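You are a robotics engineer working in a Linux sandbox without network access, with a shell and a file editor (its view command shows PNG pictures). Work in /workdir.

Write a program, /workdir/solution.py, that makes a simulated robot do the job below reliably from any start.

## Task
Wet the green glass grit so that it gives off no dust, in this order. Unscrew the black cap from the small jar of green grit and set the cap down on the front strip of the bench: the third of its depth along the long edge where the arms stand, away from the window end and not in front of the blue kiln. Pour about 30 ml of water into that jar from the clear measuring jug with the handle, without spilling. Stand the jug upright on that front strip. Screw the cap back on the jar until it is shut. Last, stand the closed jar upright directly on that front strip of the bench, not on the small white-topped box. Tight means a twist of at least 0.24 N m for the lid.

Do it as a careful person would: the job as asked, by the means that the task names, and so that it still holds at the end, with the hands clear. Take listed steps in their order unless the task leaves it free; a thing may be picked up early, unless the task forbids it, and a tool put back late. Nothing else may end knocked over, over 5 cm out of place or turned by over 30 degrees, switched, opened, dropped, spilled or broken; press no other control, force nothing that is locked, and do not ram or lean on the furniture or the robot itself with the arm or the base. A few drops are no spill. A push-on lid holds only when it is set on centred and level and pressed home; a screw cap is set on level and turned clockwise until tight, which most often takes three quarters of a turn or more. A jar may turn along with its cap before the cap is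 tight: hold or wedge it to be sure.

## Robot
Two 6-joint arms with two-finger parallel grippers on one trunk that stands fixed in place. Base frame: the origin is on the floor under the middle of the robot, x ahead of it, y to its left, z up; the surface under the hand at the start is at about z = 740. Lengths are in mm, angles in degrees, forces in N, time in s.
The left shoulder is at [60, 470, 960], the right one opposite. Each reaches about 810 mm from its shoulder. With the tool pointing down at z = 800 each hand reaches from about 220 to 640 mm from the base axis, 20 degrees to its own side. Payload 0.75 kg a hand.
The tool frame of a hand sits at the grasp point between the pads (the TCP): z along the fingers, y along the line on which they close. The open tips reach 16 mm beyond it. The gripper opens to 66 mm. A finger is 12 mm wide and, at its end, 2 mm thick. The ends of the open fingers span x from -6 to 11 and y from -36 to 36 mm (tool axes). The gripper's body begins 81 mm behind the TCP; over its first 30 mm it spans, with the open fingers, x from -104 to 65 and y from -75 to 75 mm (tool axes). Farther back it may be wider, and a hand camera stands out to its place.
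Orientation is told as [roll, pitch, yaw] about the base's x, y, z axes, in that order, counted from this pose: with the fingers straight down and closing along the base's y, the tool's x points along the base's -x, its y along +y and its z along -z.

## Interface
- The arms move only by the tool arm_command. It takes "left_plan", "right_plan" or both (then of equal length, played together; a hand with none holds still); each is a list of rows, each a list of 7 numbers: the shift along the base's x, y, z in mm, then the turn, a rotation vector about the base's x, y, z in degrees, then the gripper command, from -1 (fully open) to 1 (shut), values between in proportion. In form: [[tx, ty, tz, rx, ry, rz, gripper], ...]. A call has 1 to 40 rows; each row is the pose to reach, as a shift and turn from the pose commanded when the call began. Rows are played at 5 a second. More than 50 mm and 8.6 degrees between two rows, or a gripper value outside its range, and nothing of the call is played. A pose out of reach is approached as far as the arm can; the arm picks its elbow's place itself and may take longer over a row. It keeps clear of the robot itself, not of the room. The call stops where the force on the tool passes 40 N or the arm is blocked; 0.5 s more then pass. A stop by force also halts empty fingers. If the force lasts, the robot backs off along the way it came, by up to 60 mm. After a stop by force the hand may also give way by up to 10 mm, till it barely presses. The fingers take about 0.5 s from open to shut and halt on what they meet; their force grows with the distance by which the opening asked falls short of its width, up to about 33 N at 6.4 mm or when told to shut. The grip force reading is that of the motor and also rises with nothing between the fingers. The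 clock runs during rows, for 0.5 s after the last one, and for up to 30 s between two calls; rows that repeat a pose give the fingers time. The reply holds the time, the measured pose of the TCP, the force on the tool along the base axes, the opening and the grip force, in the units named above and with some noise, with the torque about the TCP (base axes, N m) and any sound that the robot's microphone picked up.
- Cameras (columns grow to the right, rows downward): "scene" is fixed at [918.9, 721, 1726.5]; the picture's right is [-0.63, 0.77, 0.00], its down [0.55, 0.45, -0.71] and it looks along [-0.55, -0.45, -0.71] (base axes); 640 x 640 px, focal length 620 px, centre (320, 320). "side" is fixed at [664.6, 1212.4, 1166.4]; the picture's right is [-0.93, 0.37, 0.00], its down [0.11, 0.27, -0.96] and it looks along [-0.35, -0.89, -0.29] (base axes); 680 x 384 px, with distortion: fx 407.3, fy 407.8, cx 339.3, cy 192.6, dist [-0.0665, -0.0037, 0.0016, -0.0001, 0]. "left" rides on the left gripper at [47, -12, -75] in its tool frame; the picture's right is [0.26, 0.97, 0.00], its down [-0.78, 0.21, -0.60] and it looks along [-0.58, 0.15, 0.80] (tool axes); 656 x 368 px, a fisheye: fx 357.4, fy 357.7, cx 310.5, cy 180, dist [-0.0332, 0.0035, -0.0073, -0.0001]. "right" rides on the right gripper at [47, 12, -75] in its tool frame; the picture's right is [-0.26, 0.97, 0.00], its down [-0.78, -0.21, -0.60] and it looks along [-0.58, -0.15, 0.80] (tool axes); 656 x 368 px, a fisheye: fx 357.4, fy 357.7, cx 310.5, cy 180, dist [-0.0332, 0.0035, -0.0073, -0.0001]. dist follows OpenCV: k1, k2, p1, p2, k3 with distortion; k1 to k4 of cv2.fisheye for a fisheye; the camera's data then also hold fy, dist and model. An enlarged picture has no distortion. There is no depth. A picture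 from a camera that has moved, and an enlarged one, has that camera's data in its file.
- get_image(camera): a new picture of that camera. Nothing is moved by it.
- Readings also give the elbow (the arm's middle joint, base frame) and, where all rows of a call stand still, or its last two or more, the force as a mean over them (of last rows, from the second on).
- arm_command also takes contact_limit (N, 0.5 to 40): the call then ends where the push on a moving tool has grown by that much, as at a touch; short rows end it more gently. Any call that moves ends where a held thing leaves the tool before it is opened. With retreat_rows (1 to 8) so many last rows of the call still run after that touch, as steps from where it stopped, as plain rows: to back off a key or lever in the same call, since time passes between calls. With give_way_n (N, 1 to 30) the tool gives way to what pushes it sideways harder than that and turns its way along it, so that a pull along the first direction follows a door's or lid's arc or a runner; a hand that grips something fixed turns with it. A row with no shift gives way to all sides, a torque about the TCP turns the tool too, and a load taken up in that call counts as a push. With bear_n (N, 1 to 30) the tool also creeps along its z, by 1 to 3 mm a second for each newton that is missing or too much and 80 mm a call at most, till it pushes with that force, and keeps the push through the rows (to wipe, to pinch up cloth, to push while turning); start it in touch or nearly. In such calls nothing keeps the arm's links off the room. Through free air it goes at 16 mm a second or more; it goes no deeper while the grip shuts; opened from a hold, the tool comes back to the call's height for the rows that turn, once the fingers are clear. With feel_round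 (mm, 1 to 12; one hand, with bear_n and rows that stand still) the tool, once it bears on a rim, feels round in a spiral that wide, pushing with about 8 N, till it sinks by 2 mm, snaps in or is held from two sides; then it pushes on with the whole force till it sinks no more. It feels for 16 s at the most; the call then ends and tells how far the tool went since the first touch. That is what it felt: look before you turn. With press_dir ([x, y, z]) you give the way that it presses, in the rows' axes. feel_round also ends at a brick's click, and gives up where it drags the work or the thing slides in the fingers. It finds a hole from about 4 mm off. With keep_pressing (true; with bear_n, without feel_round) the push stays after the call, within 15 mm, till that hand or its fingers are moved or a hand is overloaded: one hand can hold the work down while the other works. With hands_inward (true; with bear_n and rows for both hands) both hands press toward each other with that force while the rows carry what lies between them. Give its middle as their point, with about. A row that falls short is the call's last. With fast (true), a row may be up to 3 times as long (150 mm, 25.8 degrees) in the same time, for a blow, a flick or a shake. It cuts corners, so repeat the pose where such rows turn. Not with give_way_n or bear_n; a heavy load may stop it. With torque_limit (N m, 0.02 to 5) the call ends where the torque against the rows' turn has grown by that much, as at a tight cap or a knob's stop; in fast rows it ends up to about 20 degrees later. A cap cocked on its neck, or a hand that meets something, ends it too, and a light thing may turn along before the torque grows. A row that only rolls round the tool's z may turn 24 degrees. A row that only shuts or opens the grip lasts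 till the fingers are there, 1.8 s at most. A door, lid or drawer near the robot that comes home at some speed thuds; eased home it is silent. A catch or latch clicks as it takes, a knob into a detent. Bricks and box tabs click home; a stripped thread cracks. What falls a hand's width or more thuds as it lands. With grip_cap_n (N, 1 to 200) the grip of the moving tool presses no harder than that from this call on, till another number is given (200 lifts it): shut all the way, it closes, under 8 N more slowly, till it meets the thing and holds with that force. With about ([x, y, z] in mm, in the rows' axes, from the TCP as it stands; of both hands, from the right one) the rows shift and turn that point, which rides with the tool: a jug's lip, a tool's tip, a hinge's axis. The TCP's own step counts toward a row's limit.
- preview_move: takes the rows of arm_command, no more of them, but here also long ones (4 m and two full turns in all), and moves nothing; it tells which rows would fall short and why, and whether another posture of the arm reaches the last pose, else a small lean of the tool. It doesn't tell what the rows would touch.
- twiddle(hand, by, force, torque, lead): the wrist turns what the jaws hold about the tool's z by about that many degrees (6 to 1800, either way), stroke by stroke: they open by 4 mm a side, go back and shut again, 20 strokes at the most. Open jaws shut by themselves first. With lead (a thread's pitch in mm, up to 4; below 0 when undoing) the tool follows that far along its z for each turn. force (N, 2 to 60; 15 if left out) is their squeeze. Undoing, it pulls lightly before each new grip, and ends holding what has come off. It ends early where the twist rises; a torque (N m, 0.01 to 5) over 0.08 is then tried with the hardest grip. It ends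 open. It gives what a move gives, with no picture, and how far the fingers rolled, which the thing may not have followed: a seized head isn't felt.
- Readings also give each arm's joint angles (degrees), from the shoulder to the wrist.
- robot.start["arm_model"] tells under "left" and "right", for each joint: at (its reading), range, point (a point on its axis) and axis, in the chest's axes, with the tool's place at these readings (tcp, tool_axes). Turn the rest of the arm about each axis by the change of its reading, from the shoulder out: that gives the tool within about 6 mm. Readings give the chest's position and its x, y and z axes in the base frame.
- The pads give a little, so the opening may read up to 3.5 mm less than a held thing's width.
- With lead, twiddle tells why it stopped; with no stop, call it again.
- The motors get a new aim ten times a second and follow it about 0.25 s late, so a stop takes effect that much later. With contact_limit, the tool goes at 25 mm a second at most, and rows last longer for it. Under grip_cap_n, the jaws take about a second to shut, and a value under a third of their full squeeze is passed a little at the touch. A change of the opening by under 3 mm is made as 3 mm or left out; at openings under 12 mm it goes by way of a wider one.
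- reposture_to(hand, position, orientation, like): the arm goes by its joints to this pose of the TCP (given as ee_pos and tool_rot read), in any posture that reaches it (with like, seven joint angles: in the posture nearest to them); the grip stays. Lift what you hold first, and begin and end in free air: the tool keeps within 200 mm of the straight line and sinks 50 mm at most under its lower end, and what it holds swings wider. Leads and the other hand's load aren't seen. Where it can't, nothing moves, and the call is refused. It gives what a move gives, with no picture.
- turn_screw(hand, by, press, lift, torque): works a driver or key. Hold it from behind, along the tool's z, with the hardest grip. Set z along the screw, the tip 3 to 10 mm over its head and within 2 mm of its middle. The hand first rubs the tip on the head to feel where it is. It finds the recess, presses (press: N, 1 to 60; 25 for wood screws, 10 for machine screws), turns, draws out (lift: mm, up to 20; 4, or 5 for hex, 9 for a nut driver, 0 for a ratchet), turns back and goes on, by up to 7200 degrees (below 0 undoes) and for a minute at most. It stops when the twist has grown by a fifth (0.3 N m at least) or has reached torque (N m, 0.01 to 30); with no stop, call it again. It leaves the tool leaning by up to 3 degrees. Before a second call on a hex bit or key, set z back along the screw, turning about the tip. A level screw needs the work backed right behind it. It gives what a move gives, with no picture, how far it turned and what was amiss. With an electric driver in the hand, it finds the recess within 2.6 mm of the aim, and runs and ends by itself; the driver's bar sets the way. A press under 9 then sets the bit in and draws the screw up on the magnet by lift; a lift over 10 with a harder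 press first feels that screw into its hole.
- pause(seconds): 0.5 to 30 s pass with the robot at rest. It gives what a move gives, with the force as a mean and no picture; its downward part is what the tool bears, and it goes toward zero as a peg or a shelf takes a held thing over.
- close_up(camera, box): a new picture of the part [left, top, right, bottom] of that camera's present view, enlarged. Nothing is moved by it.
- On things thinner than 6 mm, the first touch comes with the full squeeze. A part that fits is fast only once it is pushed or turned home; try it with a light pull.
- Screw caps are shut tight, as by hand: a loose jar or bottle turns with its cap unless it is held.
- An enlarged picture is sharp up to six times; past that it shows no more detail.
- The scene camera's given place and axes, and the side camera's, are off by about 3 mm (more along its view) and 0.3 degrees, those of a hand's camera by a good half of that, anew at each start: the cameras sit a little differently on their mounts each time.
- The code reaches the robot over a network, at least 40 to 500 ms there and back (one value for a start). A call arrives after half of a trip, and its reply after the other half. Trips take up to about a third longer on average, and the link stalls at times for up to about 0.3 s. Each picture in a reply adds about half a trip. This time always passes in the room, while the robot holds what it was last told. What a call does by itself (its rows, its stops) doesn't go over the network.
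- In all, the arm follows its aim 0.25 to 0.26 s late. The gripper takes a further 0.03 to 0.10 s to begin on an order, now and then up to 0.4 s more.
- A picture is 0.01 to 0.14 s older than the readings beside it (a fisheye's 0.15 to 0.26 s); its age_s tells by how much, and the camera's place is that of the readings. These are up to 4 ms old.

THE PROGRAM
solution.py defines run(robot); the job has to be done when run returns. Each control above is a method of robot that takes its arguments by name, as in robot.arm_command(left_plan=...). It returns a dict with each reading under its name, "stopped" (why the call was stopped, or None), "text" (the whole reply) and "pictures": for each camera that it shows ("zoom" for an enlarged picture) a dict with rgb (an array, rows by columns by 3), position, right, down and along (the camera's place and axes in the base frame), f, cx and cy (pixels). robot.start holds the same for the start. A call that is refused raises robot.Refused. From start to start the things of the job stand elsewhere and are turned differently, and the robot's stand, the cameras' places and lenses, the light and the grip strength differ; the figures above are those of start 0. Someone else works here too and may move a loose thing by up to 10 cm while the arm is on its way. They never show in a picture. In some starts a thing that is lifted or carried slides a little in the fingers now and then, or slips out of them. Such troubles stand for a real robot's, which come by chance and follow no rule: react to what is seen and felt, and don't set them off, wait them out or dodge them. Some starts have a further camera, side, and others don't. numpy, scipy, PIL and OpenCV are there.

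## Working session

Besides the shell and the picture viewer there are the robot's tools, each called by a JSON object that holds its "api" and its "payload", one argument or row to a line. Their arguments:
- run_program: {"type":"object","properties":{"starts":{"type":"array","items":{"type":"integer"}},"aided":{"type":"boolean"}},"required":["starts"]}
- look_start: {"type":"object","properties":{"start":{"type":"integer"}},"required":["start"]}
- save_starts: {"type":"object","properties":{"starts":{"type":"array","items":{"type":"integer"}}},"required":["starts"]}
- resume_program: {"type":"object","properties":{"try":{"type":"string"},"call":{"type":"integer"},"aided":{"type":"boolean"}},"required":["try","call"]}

Start 0 reads:
t: 0.0
left_ee_pos: [270.7, 105.3, 1085.7]
left_tool_rot: [0.7, 0.4, 0.0]
left_wrist_force: [-0.3, 0.7, 0.6]
left_wrist_torque: [-0.06, -0.01, 0.04]
left_opening: 66.1
left_grip_force: 0.1
left_joint angles: [60.0, 13.4, 0.0, 67.5, 0.0, 99.9, 59.9]
left_elbow: [124.0, 358.8, 1237.9]
right_ee_pos: [269.6, -107.0, 1086.4]
right_tool_rot: [-0.5, 0.1, 0.0]
right_wrist_force: [0.0, -0.6, -0.2]
right_wrist_torque: [-0.04, 0.02, 0.0]
right_opening: 66.1
right_grip_force: 0.2
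right_joint angles: [60.1, 12.8, 0.0, 68.2, -0.1, 99.5, 60.0]
right_elbow: [121.9, -362.1, 1238.9]
chest position: [0.2, 0.1, 960.0]
chest axes: [[1.0, -0.0002, 0.0], [0.0002, 1.0, 0.0], [0.0, 0.0, 1.0]]
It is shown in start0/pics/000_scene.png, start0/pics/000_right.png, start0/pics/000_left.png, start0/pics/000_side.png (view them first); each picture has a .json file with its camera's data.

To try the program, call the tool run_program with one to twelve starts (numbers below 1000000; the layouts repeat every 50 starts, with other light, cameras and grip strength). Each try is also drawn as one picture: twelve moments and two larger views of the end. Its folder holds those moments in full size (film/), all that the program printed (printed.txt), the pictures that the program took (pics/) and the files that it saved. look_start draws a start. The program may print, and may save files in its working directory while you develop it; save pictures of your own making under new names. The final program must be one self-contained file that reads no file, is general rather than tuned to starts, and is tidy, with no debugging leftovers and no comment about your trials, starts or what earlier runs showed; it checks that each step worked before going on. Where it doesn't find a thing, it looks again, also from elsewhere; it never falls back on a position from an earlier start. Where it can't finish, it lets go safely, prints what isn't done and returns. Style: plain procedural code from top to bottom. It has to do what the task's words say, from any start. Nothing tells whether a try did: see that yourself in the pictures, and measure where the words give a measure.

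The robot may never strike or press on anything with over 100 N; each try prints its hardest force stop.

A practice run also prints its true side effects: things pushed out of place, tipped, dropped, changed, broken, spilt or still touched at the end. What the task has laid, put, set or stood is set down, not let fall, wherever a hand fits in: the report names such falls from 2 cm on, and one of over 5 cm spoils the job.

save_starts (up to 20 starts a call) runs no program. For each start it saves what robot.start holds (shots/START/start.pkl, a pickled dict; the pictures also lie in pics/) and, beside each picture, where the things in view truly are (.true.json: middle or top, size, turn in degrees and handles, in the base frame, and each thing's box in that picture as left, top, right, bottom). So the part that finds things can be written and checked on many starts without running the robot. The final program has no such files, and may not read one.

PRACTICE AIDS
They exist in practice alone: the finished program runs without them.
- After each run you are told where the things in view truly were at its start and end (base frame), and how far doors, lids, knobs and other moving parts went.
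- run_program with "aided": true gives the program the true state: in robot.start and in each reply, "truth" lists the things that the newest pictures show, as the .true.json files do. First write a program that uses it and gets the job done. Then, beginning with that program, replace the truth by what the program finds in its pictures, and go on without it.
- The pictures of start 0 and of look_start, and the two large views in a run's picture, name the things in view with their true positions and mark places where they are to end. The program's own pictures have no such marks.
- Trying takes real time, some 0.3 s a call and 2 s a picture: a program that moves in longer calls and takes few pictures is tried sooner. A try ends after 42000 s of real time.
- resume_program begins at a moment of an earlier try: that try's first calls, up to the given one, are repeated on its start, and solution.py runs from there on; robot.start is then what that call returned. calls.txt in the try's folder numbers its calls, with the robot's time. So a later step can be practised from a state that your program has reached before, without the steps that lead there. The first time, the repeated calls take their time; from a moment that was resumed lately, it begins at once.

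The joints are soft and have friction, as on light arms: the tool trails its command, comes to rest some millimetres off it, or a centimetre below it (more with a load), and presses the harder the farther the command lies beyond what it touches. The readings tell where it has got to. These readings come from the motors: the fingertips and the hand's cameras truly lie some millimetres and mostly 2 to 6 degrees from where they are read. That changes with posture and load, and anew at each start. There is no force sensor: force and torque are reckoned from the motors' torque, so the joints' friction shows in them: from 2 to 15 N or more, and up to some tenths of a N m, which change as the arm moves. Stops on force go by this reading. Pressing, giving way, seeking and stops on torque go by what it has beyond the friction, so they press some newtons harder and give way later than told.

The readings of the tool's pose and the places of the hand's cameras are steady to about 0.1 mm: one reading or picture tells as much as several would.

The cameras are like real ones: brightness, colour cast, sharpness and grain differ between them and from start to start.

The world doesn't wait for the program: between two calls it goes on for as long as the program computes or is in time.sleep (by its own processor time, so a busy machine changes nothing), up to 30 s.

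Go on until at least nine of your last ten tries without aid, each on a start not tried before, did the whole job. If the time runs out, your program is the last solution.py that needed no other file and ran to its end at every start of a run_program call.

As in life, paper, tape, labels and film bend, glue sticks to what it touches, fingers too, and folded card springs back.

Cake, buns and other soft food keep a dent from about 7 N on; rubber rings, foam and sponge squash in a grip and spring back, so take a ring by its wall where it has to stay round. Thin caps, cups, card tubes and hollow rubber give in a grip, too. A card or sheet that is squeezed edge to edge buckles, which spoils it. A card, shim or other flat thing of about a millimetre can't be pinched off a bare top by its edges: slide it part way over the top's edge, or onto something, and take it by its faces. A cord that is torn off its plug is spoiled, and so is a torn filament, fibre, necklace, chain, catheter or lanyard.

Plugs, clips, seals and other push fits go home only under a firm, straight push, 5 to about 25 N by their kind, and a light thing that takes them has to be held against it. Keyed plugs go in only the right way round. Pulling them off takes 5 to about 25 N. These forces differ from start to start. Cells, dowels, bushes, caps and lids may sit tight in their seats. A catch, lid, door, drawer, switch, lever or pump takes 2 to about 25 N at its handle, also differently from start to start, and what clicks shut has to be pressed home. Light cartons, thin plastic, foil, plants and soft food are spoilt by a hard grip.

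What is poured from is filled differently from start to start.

```bash
cd /workdir; ls -laR . | head -50; cat start0/pics/*.json; nproc; free -g; python3 -c "import cv2, scipy, numpy; print(cv2.__version__, scipy.__version__, numpy.__version__)"; pip list 2>/dev/null
```

```text
.:
total 16
drwxr-xr-x  4 agent agent 4096 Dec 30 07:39 .
drwxr-xr-x 22 root  root  4096 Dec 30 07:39 ..
drwxr-xr-x  2 agent agent 4096 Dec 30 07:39 pics
drwxr-xr-x  3 agent agent 4096 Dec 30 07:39 start0

./pics:
total 8
drwxr-xr-x 2 agent agent 4096 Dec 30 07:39 .
drwxr-xr-x 4 agent agent 4096 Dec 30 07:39 ..

./start0:
total 12
drwxr-xr-x 3 agent agent 4096 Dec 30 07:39 .
drwxr-xr-x 4 agent agent 4096 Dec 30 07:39 ..
drwxr-xr-x 2 agent agent 4096 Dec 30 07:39 pics

./start0/pics:
total 1692
drwxr-xr-x 2 agent agent   4096 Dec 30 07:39 .
drwxr-xr-x 3 agent agent   4096 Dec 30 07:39 ..
-rw-r--r-- 1 agent agent    273 Jan  1  1970 000_left.json
-rw-r--r-- 1 agent agent 337431 Jan  1  1970 000_left.png
-rw-r--r-- 1 agent agent    275 Jan  1  1970 000_right.json
-rw-r--r-- 1 agent agent 368552 Jan  1  1970 000_right.png
-rw-r--r-- 1 agent agent    193 Jan  1  1970 000_scene.json
-rw-r--r-- 1 agent agent 635625 Jan  1  1970 000_scene.png
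-rw-r--r-- 1 agent agent    274 Jan  1  1970 000_side.json
-rw-r--r-- 1 agent agent 359918 Jan  1  1970 000_side.png
{"position": [223.6, 91.9, 1161.1], "right": [-0.2555, 0.9667, 0.0136], "down": [0.7797, 0.1977, 0.5941], "along": [0.5716, 0.1624, -0.8043], "f": 357.4, "cx": 310.5, "cy": 180.0, "fy": 357.7, "dist": [-0.0332, 0.0035, -0.0073, -0.0001], "model": "fisheye", "age_s": 0.179}{"position": [222.7, -94.4, 1163.4], "right": [0.2556, 0.9668, -0.0085], "down": [0.777, -0.2002, 0.5968], "along": [0.5753, -0.1592, -0.8023], "f": 357.4, "cx": 310.5, "cy": 180.0, "fy": 357.7, "dist": [-0.0332, 0.0035, -0.0073, -0.0001], "model": "fisheye", "age_s": 0.207}{"position": [918.9, 721.0, 1726.5], "right": [-0.6331, 0.774, 0.0], "down": [0.5465, 0.447, -0.7082], "along": [-0.5482, -0.4484, -0.706], "f": 619.6, "cx": 320.0, "cy": 320.0, "age_s": 0.073}{"position": [664.6, 1212.4, 1166.4], "right": [-0.9302, 0.3671, 0.0], "down": [0.1074, 0.2722, -0.9562], "along": [-0.351, -0.8895, -0.2926], "f": 407.3, "cx": 339.3, "cy": 192.6, "fy": 407.8, "dist": [-0.0665, -0.0037, 0.0016, -0.0001, 0], "model": "radial", "age_s": 0.1}2
               total        used        free      shared  buff/cache   available
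Mem:               3           0           3           0           0           3
Swap:              0           0           0
4.12.0 1.16.1 2.3.5
```

View /workdir/start0/pics/000_scene.png

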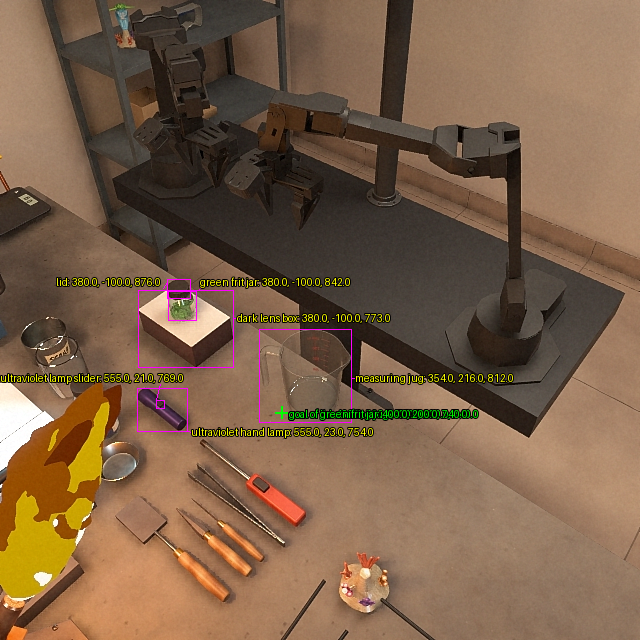

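View /workdir/start0/pics/000_right.png

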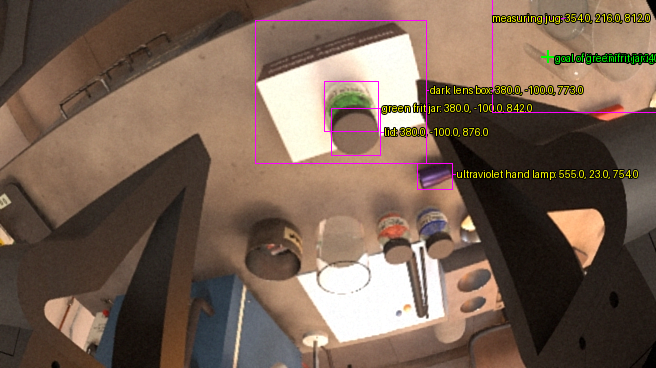

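View /workdir/start0/pics/000_left.png

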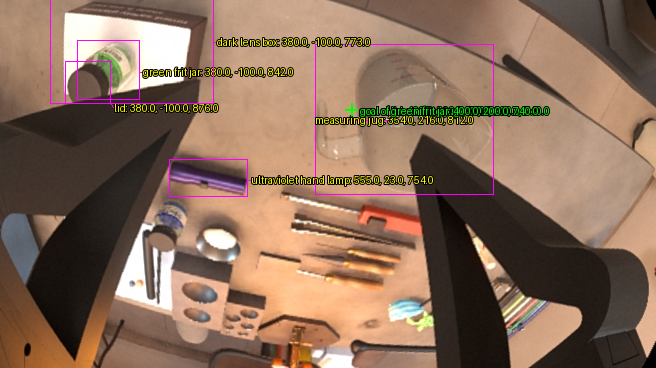

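View /workdir/start0/pics/000_side.png

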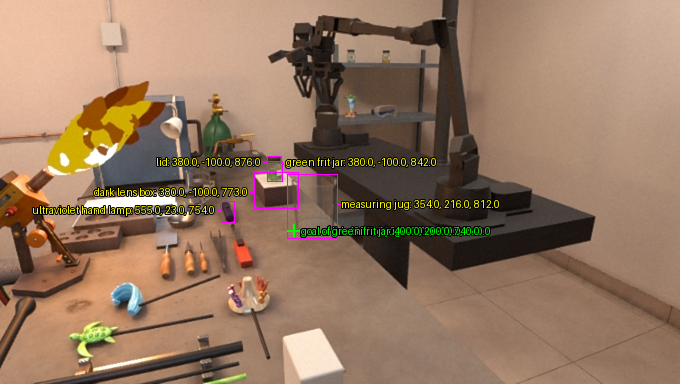

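{"api": "save_starts", "payload": {
  "starts": [0,1,2,3,4,5,6,7,8,9,10,11,12,13,14,15,16,17,18,19]
}}

```text
shots/0: start.pkl, pics/000_scene.true.json, pics/000_right.true.json, pics/000_left.true.json, pics/000_side.true.json
shots/1: start.pkl, pics/000_scene.true.json, pics/000_right.true.json, pics/000_left.true.json, pics/000_side.true.json
shots/2: start.pkl, pics/000_scene.true.json, pics/000_right.true.json, pics/000_left.true.json, pics/000_side.true.json
shots/3: start.pkl, pics/000_scene.true.json, pics/000_right.true.json, pics/000_left.true.json, pics/000_side.true.json
shots/4: start.pkl, pics/000_scene.true.json, pics/000_right.true.json, pics/000_left.true.json, pics/000_side.true.json
shots/5: start.pkl, pics/000_scene.true.json, pics/000_right.true.json, pics/000_left.true.json, pics/000_side.true.json
shots/6: start.pkl, pics/000_scene.true.json, pics/000_right.true.json, pics/000_left.true.json, pics/000_side.true.json
shots/7: start.pkl, pics/000_scene.true.json, pics/000_right.true.json, pics/000_left.true.json, pics/000_side.true.json
shots/8: start.pkl, pics/000_scene.true.json, pics/000_right.true.json, pics/000_left.true.json, pics/000_side.true.json
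shots/9: start.pkl, pics/000_scene.true.json, pics/000_right.true.json, pics/000_left.true.json, pics/000_side.true.json
shots/10: start.pkl, pics/000_scene.true.json, pics/000_right.true.json, pics/000_left.true.json, pics/000_side.true.json
shots/11: start.pkl, pics/000_scene.true.json, pics/000_right.true.json, pics/000_left.true.json, pics/000_side.true.json
shots/12: start.pkl, pics/000_scene.true.json, pics/000_right.true.json, pics/000_left.true.json, pics/000_side.true.json
shots/13: start.pkl, pics/000_scene.true.json, pics/000_right.true.json, pics/000_left.true.json, pics/000_side.true.json
shots/14: start.pkl, pics/000_scene.true.json, pics/000_right.true.json, pics/000_left.true.json, pics/000_side.true.json
shots/15: start.pkl, pics/000_scene.true.json, pics/000_right.true.json, pics/000_left.true.json, pics/000_side.true.json
shots/16: start.pkl, pics/000_scene.true.json, pics/000_right.true.json, pics/000_left.true.json, pics/000_side.true.json
shots/17: start.pkl, pics/000_scene.true.json, pics/000_right.true.json, pics/000_left.true.json, pics/000_side.true.json
shots/18: start.pkl, pics/000_scene.true.json, pics/000_right.true.json, pics/000_left.true.json, pics/000_side.true.json
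shots/19: start.pkl, pics/000_scene.true.json, pics/000_right.true.json, pics/000_left.true.json, pics/000_side.true.json
```

```bash
cd /workdir; ls -la shots/0 shots/0/pics; cat shots/0/pics/000_scene.true.json; echo; python3 -c "
import pickle,pprint
d=pickle.load(open('shots/0/start.pkl','rb'))
for k,v in d.items():
    if k=='pictures':
        for c,p in v.items(): print(c,{a:(b if a!='rgb' else b.shape) for a,b in p.items()})
    else: print(k); pprint.pprint(v,width=200)
"
```

```text
shots/0:
total 3400
drwxr-xr-x  3 agent agent    4096 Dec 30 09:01 .
drwxr-xr-x 22 agent agent    4096 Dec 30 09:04 ..
drwxr-xr-x  2 agent agent    4096 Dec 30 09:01 pics
-rw-r--r--  1 agent agent 3465920 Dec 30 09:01 start.pkl

shots/0/pics:
total 1764
drwxr-xr-x 2 agent agent   4096 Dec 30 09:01 .
drwxr-xr-x 3 agent agent   4096 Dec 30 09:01 ..
-rw-r--r-- 1 agent agent    273 Jan  1  1970 000_left.json
-rw-r--r-- 1 agent agent 341961 Jan  1  1970 000_left.png
-rw-r--r-- 1 agent agent   1176 Jan  1  1970 000_left.true.json
-rw-r--r-- 1 agent agent    275 Jan  1  1970 000_right.json
-rw-r--r-- 1 agent agent 383237 Jan  1  1970 000_right.png
-rw-r--r-- 1 agent agent   1181 Jan  1  1970 000_right.true.json
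-rw-r--r-- 1 agent agent    193 Jan  1  1970 000_scene.json
-rw-r--r-- 1 agent agent 661810 Jan  1  1970 000_scene.png
-rw-r--r-- 1 agent agent   1212 Jan  1  1970 000_scene.true.json
-rw-r--r-- 1 agent agent    274 Jan  1  1970 000_side.json
-rw-r--r-- 1 agent agent 372538 Jan  1  1970 000_side.png
-rw-r--r-- 1 agent agent   1183 Jan  1  1970 000_side.true.json
{"time_s": 0.0, "things": [{"name": "green frit jar", "centre": [380.0, -100.0, 842.0], "size": [52.0, 52.0, 73.0], "yaw": -90.0, "tilt": 0, "foot_top_z": [806.0, 879.0], "box": [168, 291, 196, 320]}, {"name": "lid", "centre": [380.0, -100.0, 876.0], "size": [44.0, 44.0, 13.0], "yaw": -90.0, "tilt": 0, "foot_top_z": [869.0, 882.0], "box": [167, 279, 190, 298]}, {"name": "bench front strip", "top": [400.0, 200.0, 740.0], "size": [1100.0, 240.0], "yaw": -90.0}, {"name": "measuring jug", "centre": [354.0, 216.0, 812.0], "size": [173.0, 120.0, 145.0], "yaw": -63.0, "tilt": 0, "foot_top_z": [740.0, 885.0], "handles": [[391.0, 145.0, 820.0]], "box": [259, 329, 351, 422]}, {"name": "dark lens box", "centre": [380.0, -100.0, 773.0], "size": [170.0, 110.0, 66.0], "yaw": -90.0, "tilt": 0, "foot_top_z": [740.0, 806.0], "box": [138, 290, 233, 367]}, {"name": "ultraviolet lamp slider", "centre": [555.0, 21.0, 769.0], "moves": "slides", "axis": [0.0, -1.0, 0.03], "now": -0.0, "shut_open": [0.0, 8.0], "box": [156, 400, 164, 408]}, {"name": "ultraviolet hand lamp", "centre": [555.0, 23.0, 754.0], "size": [115.0, 30.0, 30.0], "yaw": -90.0, "tilt": 2, "foot_top_z": [737.0, 771.0], "box": [137, 388, 187, 431]}]}
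stopped
None
text
('t: 0.0\n'
 'left_ee_pos: [270.7, 105.3, 1085.7]\n'
 'left_tool_rot: [0.7, 0.4, 0.0]\n'
 'left_wrist_force: [-0.3, 0.7, 0.6]\n'
 'left_wrist_torque: [-0.06, -0.01, 0.04]\n'
 'left_opening: 66.1\n'
 'left_grip_force: 0.1\n'
 'left_joint angles: [60.0, 13.4, 0.0, 67.5, 0.0, 99.9, 59.9]\n'
 'left_elbow: [124.0, 358.8, 1237.9]\n'
 'right_ee_pos: [269.6, -107.0, 1086.4]\n'
 'right_tool_rot: [-0.5, 0.1, 0.0]\n'
 'right_wrist_force: [0.0, -0.6, -0.2]\n'
 'right_wrist_torque: [-0.04, 0.02, 0.0]\n'
 'right_opening: 66.1\n'
 'right_grip_force: 0.2\n'
 'right_joint angles: [60.1, 12.8, 0.0, 68.2, -0.1, 99.5, 60.0]\n'
 'right_elbow: [121.9, -362.1, 1238.9]\n'
 'chest position: [0.2, 0.1, 960.0]\n'
 'chest axes: [[1.0, -0.0002, 0.0], [0.0002, 1.0, 0.0], [0.0, 0.0, 1.0]]')
t
0.0
left_ee_pos
[270.7, 105.3, 1085.7]
left_tool_rot
[0.7, 0.4, 0.0]
left_wrist_force
[-0.3, 0.7, 0.6]
left_wrist_torque
[-0.06, -0.01, 0.04]
left_opening
66.1
left_grip_force
0.1
left_joint angles
[60.0, 13.4, 0.0, 67.5, 0.0, 99.9, 59.9]
left_elbow
[124.0, 358.8, 1237.9]
right_ee_pos
[269.6, -107.0, 1086.4]
right_tool_rot
[-0.5, 0.1, 0.0]
right_wrist_force
[0.0, -0.6, -0.2]
right_wrist_torque
[-0.04, 0.02, 0.0]
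right_opening
66.1
right_grip_force
0.2
right_joint angles
[60.1, 12.8, 0.0, 68.2, -0.1, 99.5, 60.0]
right_elbow
[121.9, -362.1, 1238.9]
chest position
[0.2, 0.1, 960.0]
chest axes
[[1.0, -0.0002, 0.0], [0.0002, 1.0, 0.0], [0.0, 0.0, 1.0]]
scene {'position': array([ 918.9,  721. , 1726.5]), 'right': array([-0.6331,  0.774 ,  0.    ]), 'down': array([ 0.5465,  0.447 , -0.7082]), 'along': array([-0.5482, -0.4484, -0.706 ]), 'f': 619.6, 'cx': 320.0, 'cy': 320.0, 'age_s': 0.073, 'rgb': (640, 640, 3)}
right {'position': array([ 222.7,  -94.4, 1163.4]), 'right': array([ 0.2556,  0.9668, -0.0085]), 'down': array([ 0.777 , -0.2002,  0.5968]), 'along': array([ 0.5753, -0.1592, -0.8023]), 'f': 357.4, 'cx': 310.5, 'cy': 180.0, 'fy': 357.7, 'dist': array([-0.0332,  0.0035, -0.0073, -0.0001]), 'model': 'fisheye', 'age_s': 0.207, 'rgb': (368, 656, 3)}
left {'position': array([ 223.6,   91.9, 1161.1]), 'right': array([-0.2555,  0.9667,  0.0136]), 'down': array([0.7797, 0.1977, 0.5941]), 'along': array([ 0.5716,  0.1624, -0.8043]), 'f': 357.4, 'cx': 310.5, 'cy': 180.0, 'fy': 357.7, 'dist': array([-0.0332,  0.0035, -0.0073, -0.0001]), 'model': 'fisheye', 'age_s': 0.179, 'rgb': (368, 656, 3)}
side {'position': array([ 664.6, 1212.4, 1166.4]), 'right': array([-0.9302,  0.3671,  0.    ]), 'down': array([ 0.1074,  0.2722, -0.9562]), 'along': array([-0.351 , -0.8895, -0.2926]), 'f': 407.3, 'cx': 339.3, 'cy': 192.6, 'fy': 407.8, 'dist': array([-0.0665, -0.0037,  0.0016, -0.0001,  0.    ]), 'model': 'radial', 'age_s': 0.1, 'rgb': (384, 680, 3)}
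arm_model
{'left': {'at': [59.99, 13.44, 0.0, 67.48, 0.01, 99.89, 59.92],
          'axis': [[0.0, 0.0, -1.0], [0.8659, 0.5002, 0.0], [0.0, 0.0, 0.0], [0.8659, 0.5002, 0.0], [-0.4939, 0.855, -0.1578], [0.8659, 0.5002, -0.0002], [0.0072, -0.0121, 0.9999]],
          'point': [[60.0, 470.0, -48.0], [60.0, 470.0, 0.0], [60.0, 470.0, 0.0], [123.8, 359.5, 278.0], [222.6, 188.5, 309.5], [272.0, 103.0, 325.3], [271.3, 104.2, 220.6]],
          'range': [[-175.0, 175.0], [-104.0, 70.0], [0.0, 0.0], [2.0, 178.0], [-175.0, 175.0], [-105.0, 126.0], [-175.0, 175.0]],
          'slides': [False, False, False, False, False, False, False],
          'tcp': [270.7, 105.4, 125.6],
          'tool_axes': [[-1.0, 0.0003, 0.0064], [0.0003, 0.9999, 0.0121], [-0.0064, 0.0121, -0.9999]]},
 'right': {'at': [60.05, 12.79, 0.0, 68.23, -0.1, 99.48, 59.99],
           'axis': [[0.0, 0.0, 1.0], [-0.8665, 0.4992, 0.0], [0.0, 0.0, 0.0], [-0.8665, 0.4992, 0.0], [0.4931, 0.8559, 0.1561], [-0.8663, 0.4995, -0.0017], [-0.0029, -0.0085, -1.0]],
           'point': [[60.0, -470.0, -48.1], [60.0, -470.0, 0.0], [60.0, -470.0, 0.0], [122.1, -362.1, 279.4], [220.8, -191.0, 310.6], [270.1, -105.4, 326.2], [269.8, -106.3, 221.5]],
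           'range': [[-175.0, 175.0], [-104.0, 70.0], [0.0, 0.0], [2.0, 178.0], [-175.0, 175.0], [-105.0, 126.0], [-175.0, 175.0]],
           'slides': [False, False, False, False, False, False, False],
           'tcp': [269.6, -107.1, 126.5],
           'tool_axes': [[-1.0, 0.0, 0.0021], [0.0, 1.0, -0.0085], [-0.0021, -0.0085, -1.0]]}}
```

{"api": "save_starts", "payload": {
  "starts": [20,21,22,23,24,25,26,27,28,29,30,31,32,33,34,35,36,37,38,39]
}}

```text
shots/20: start.pkl, pics/000_scene.true.json, pics/000_right.true.json, pics/000_left.true.json, pics/000_side.true.json
shots/21: start.pkl, pics/000_scene.true.json, pics/000_right.true.json, pics/000_left.true.json, pics/000_side.true.json
shots/22: start.pkl, pics/000_scene.true.json, pics/000_right.true.json, pics/000_left.true.json, pics/000_side.true.json
shots/23: start.pkl, pics/000_scene.true.json, pics/000_right.true.json, pics/000_left.true.json, pics/000_side.true.json
shots/24: start.pkl, pics/000_scene.true.json, pics/000_right.true.json, pics/000_left.true.json, pics/000_side.true.json
shots/25: start.pkl, pics/000_scene.true.json, pics/000_right.true.json, pics/000_left.true.json, pics/000_side.true.json
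shots/26: start.pkl, pics/000_scene.true.json, pics/000_right.true.json, pics/000_left.true.json, pics/000_side.true.json
shots/27: start.pkl, pics/000_scene.true.json, pics/000_right.true.json, pics/000_left.true.json, pics/000_side.true.json
shots/28: start.pkl, pics/000_scene.true.json, pics/000_right.true.json, pics/000_left.true.json, pics/000_side.true.json
shots/29: start.pkl, pics/000_scene.true.json, pics/000_right.true.json, pics/000_left.true.json, pics/000_side.true.json
shots/30: start.pkl, pics/000_scene.true.json, pics/000_right.true.json, pics/000_left.true.json, pics/000_side.true.json
shots/31: start.pkl, pics/000_scene.true.json, pics/000_right.true.json, pics/000_left.true.json, pics/000_side.true.json
shots/32: start.pkl, pics/000_scene.true.json, pics/000_right.true.json, pics/000_left.true.json, pics/000_side.true.json
shots/33: start.pkl, pics/000_scene.true.json, pics/000_right.true.json, pics/000_left.true.json, pics/000_side.true.json
shots/34: start.pkl, pics/000_scene.true.json, pics/000_right.true.json, pics/000_left.true.json, pics/000_side.true.json
shots/35: start.pkl, pics/000_scene.true.json, pics/000_right.true.json, pics/000_left.true.json, pics/000_side.true.json
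shots/36: start.pkl, pics/000_scene.true.json, pics/000_right.true.json, pics/000_left.true.json, pics/000_side.true.json
shots/37: start.pkl, pics/000_scene.true.json, pics/000_right.true.json, pics/000_left.true.json, pics/000_side.true.json
shots/38: start.pkl, pics/000_scene.true.json, pics/000_right.true.json, pics/000_left.true.json, pics/000_side.true.json
shots/39: start.pkl, pics/000_scene.true.json, pics/000_right.true.json, pics/000_left.true.json, pics/000_side.true.json
```

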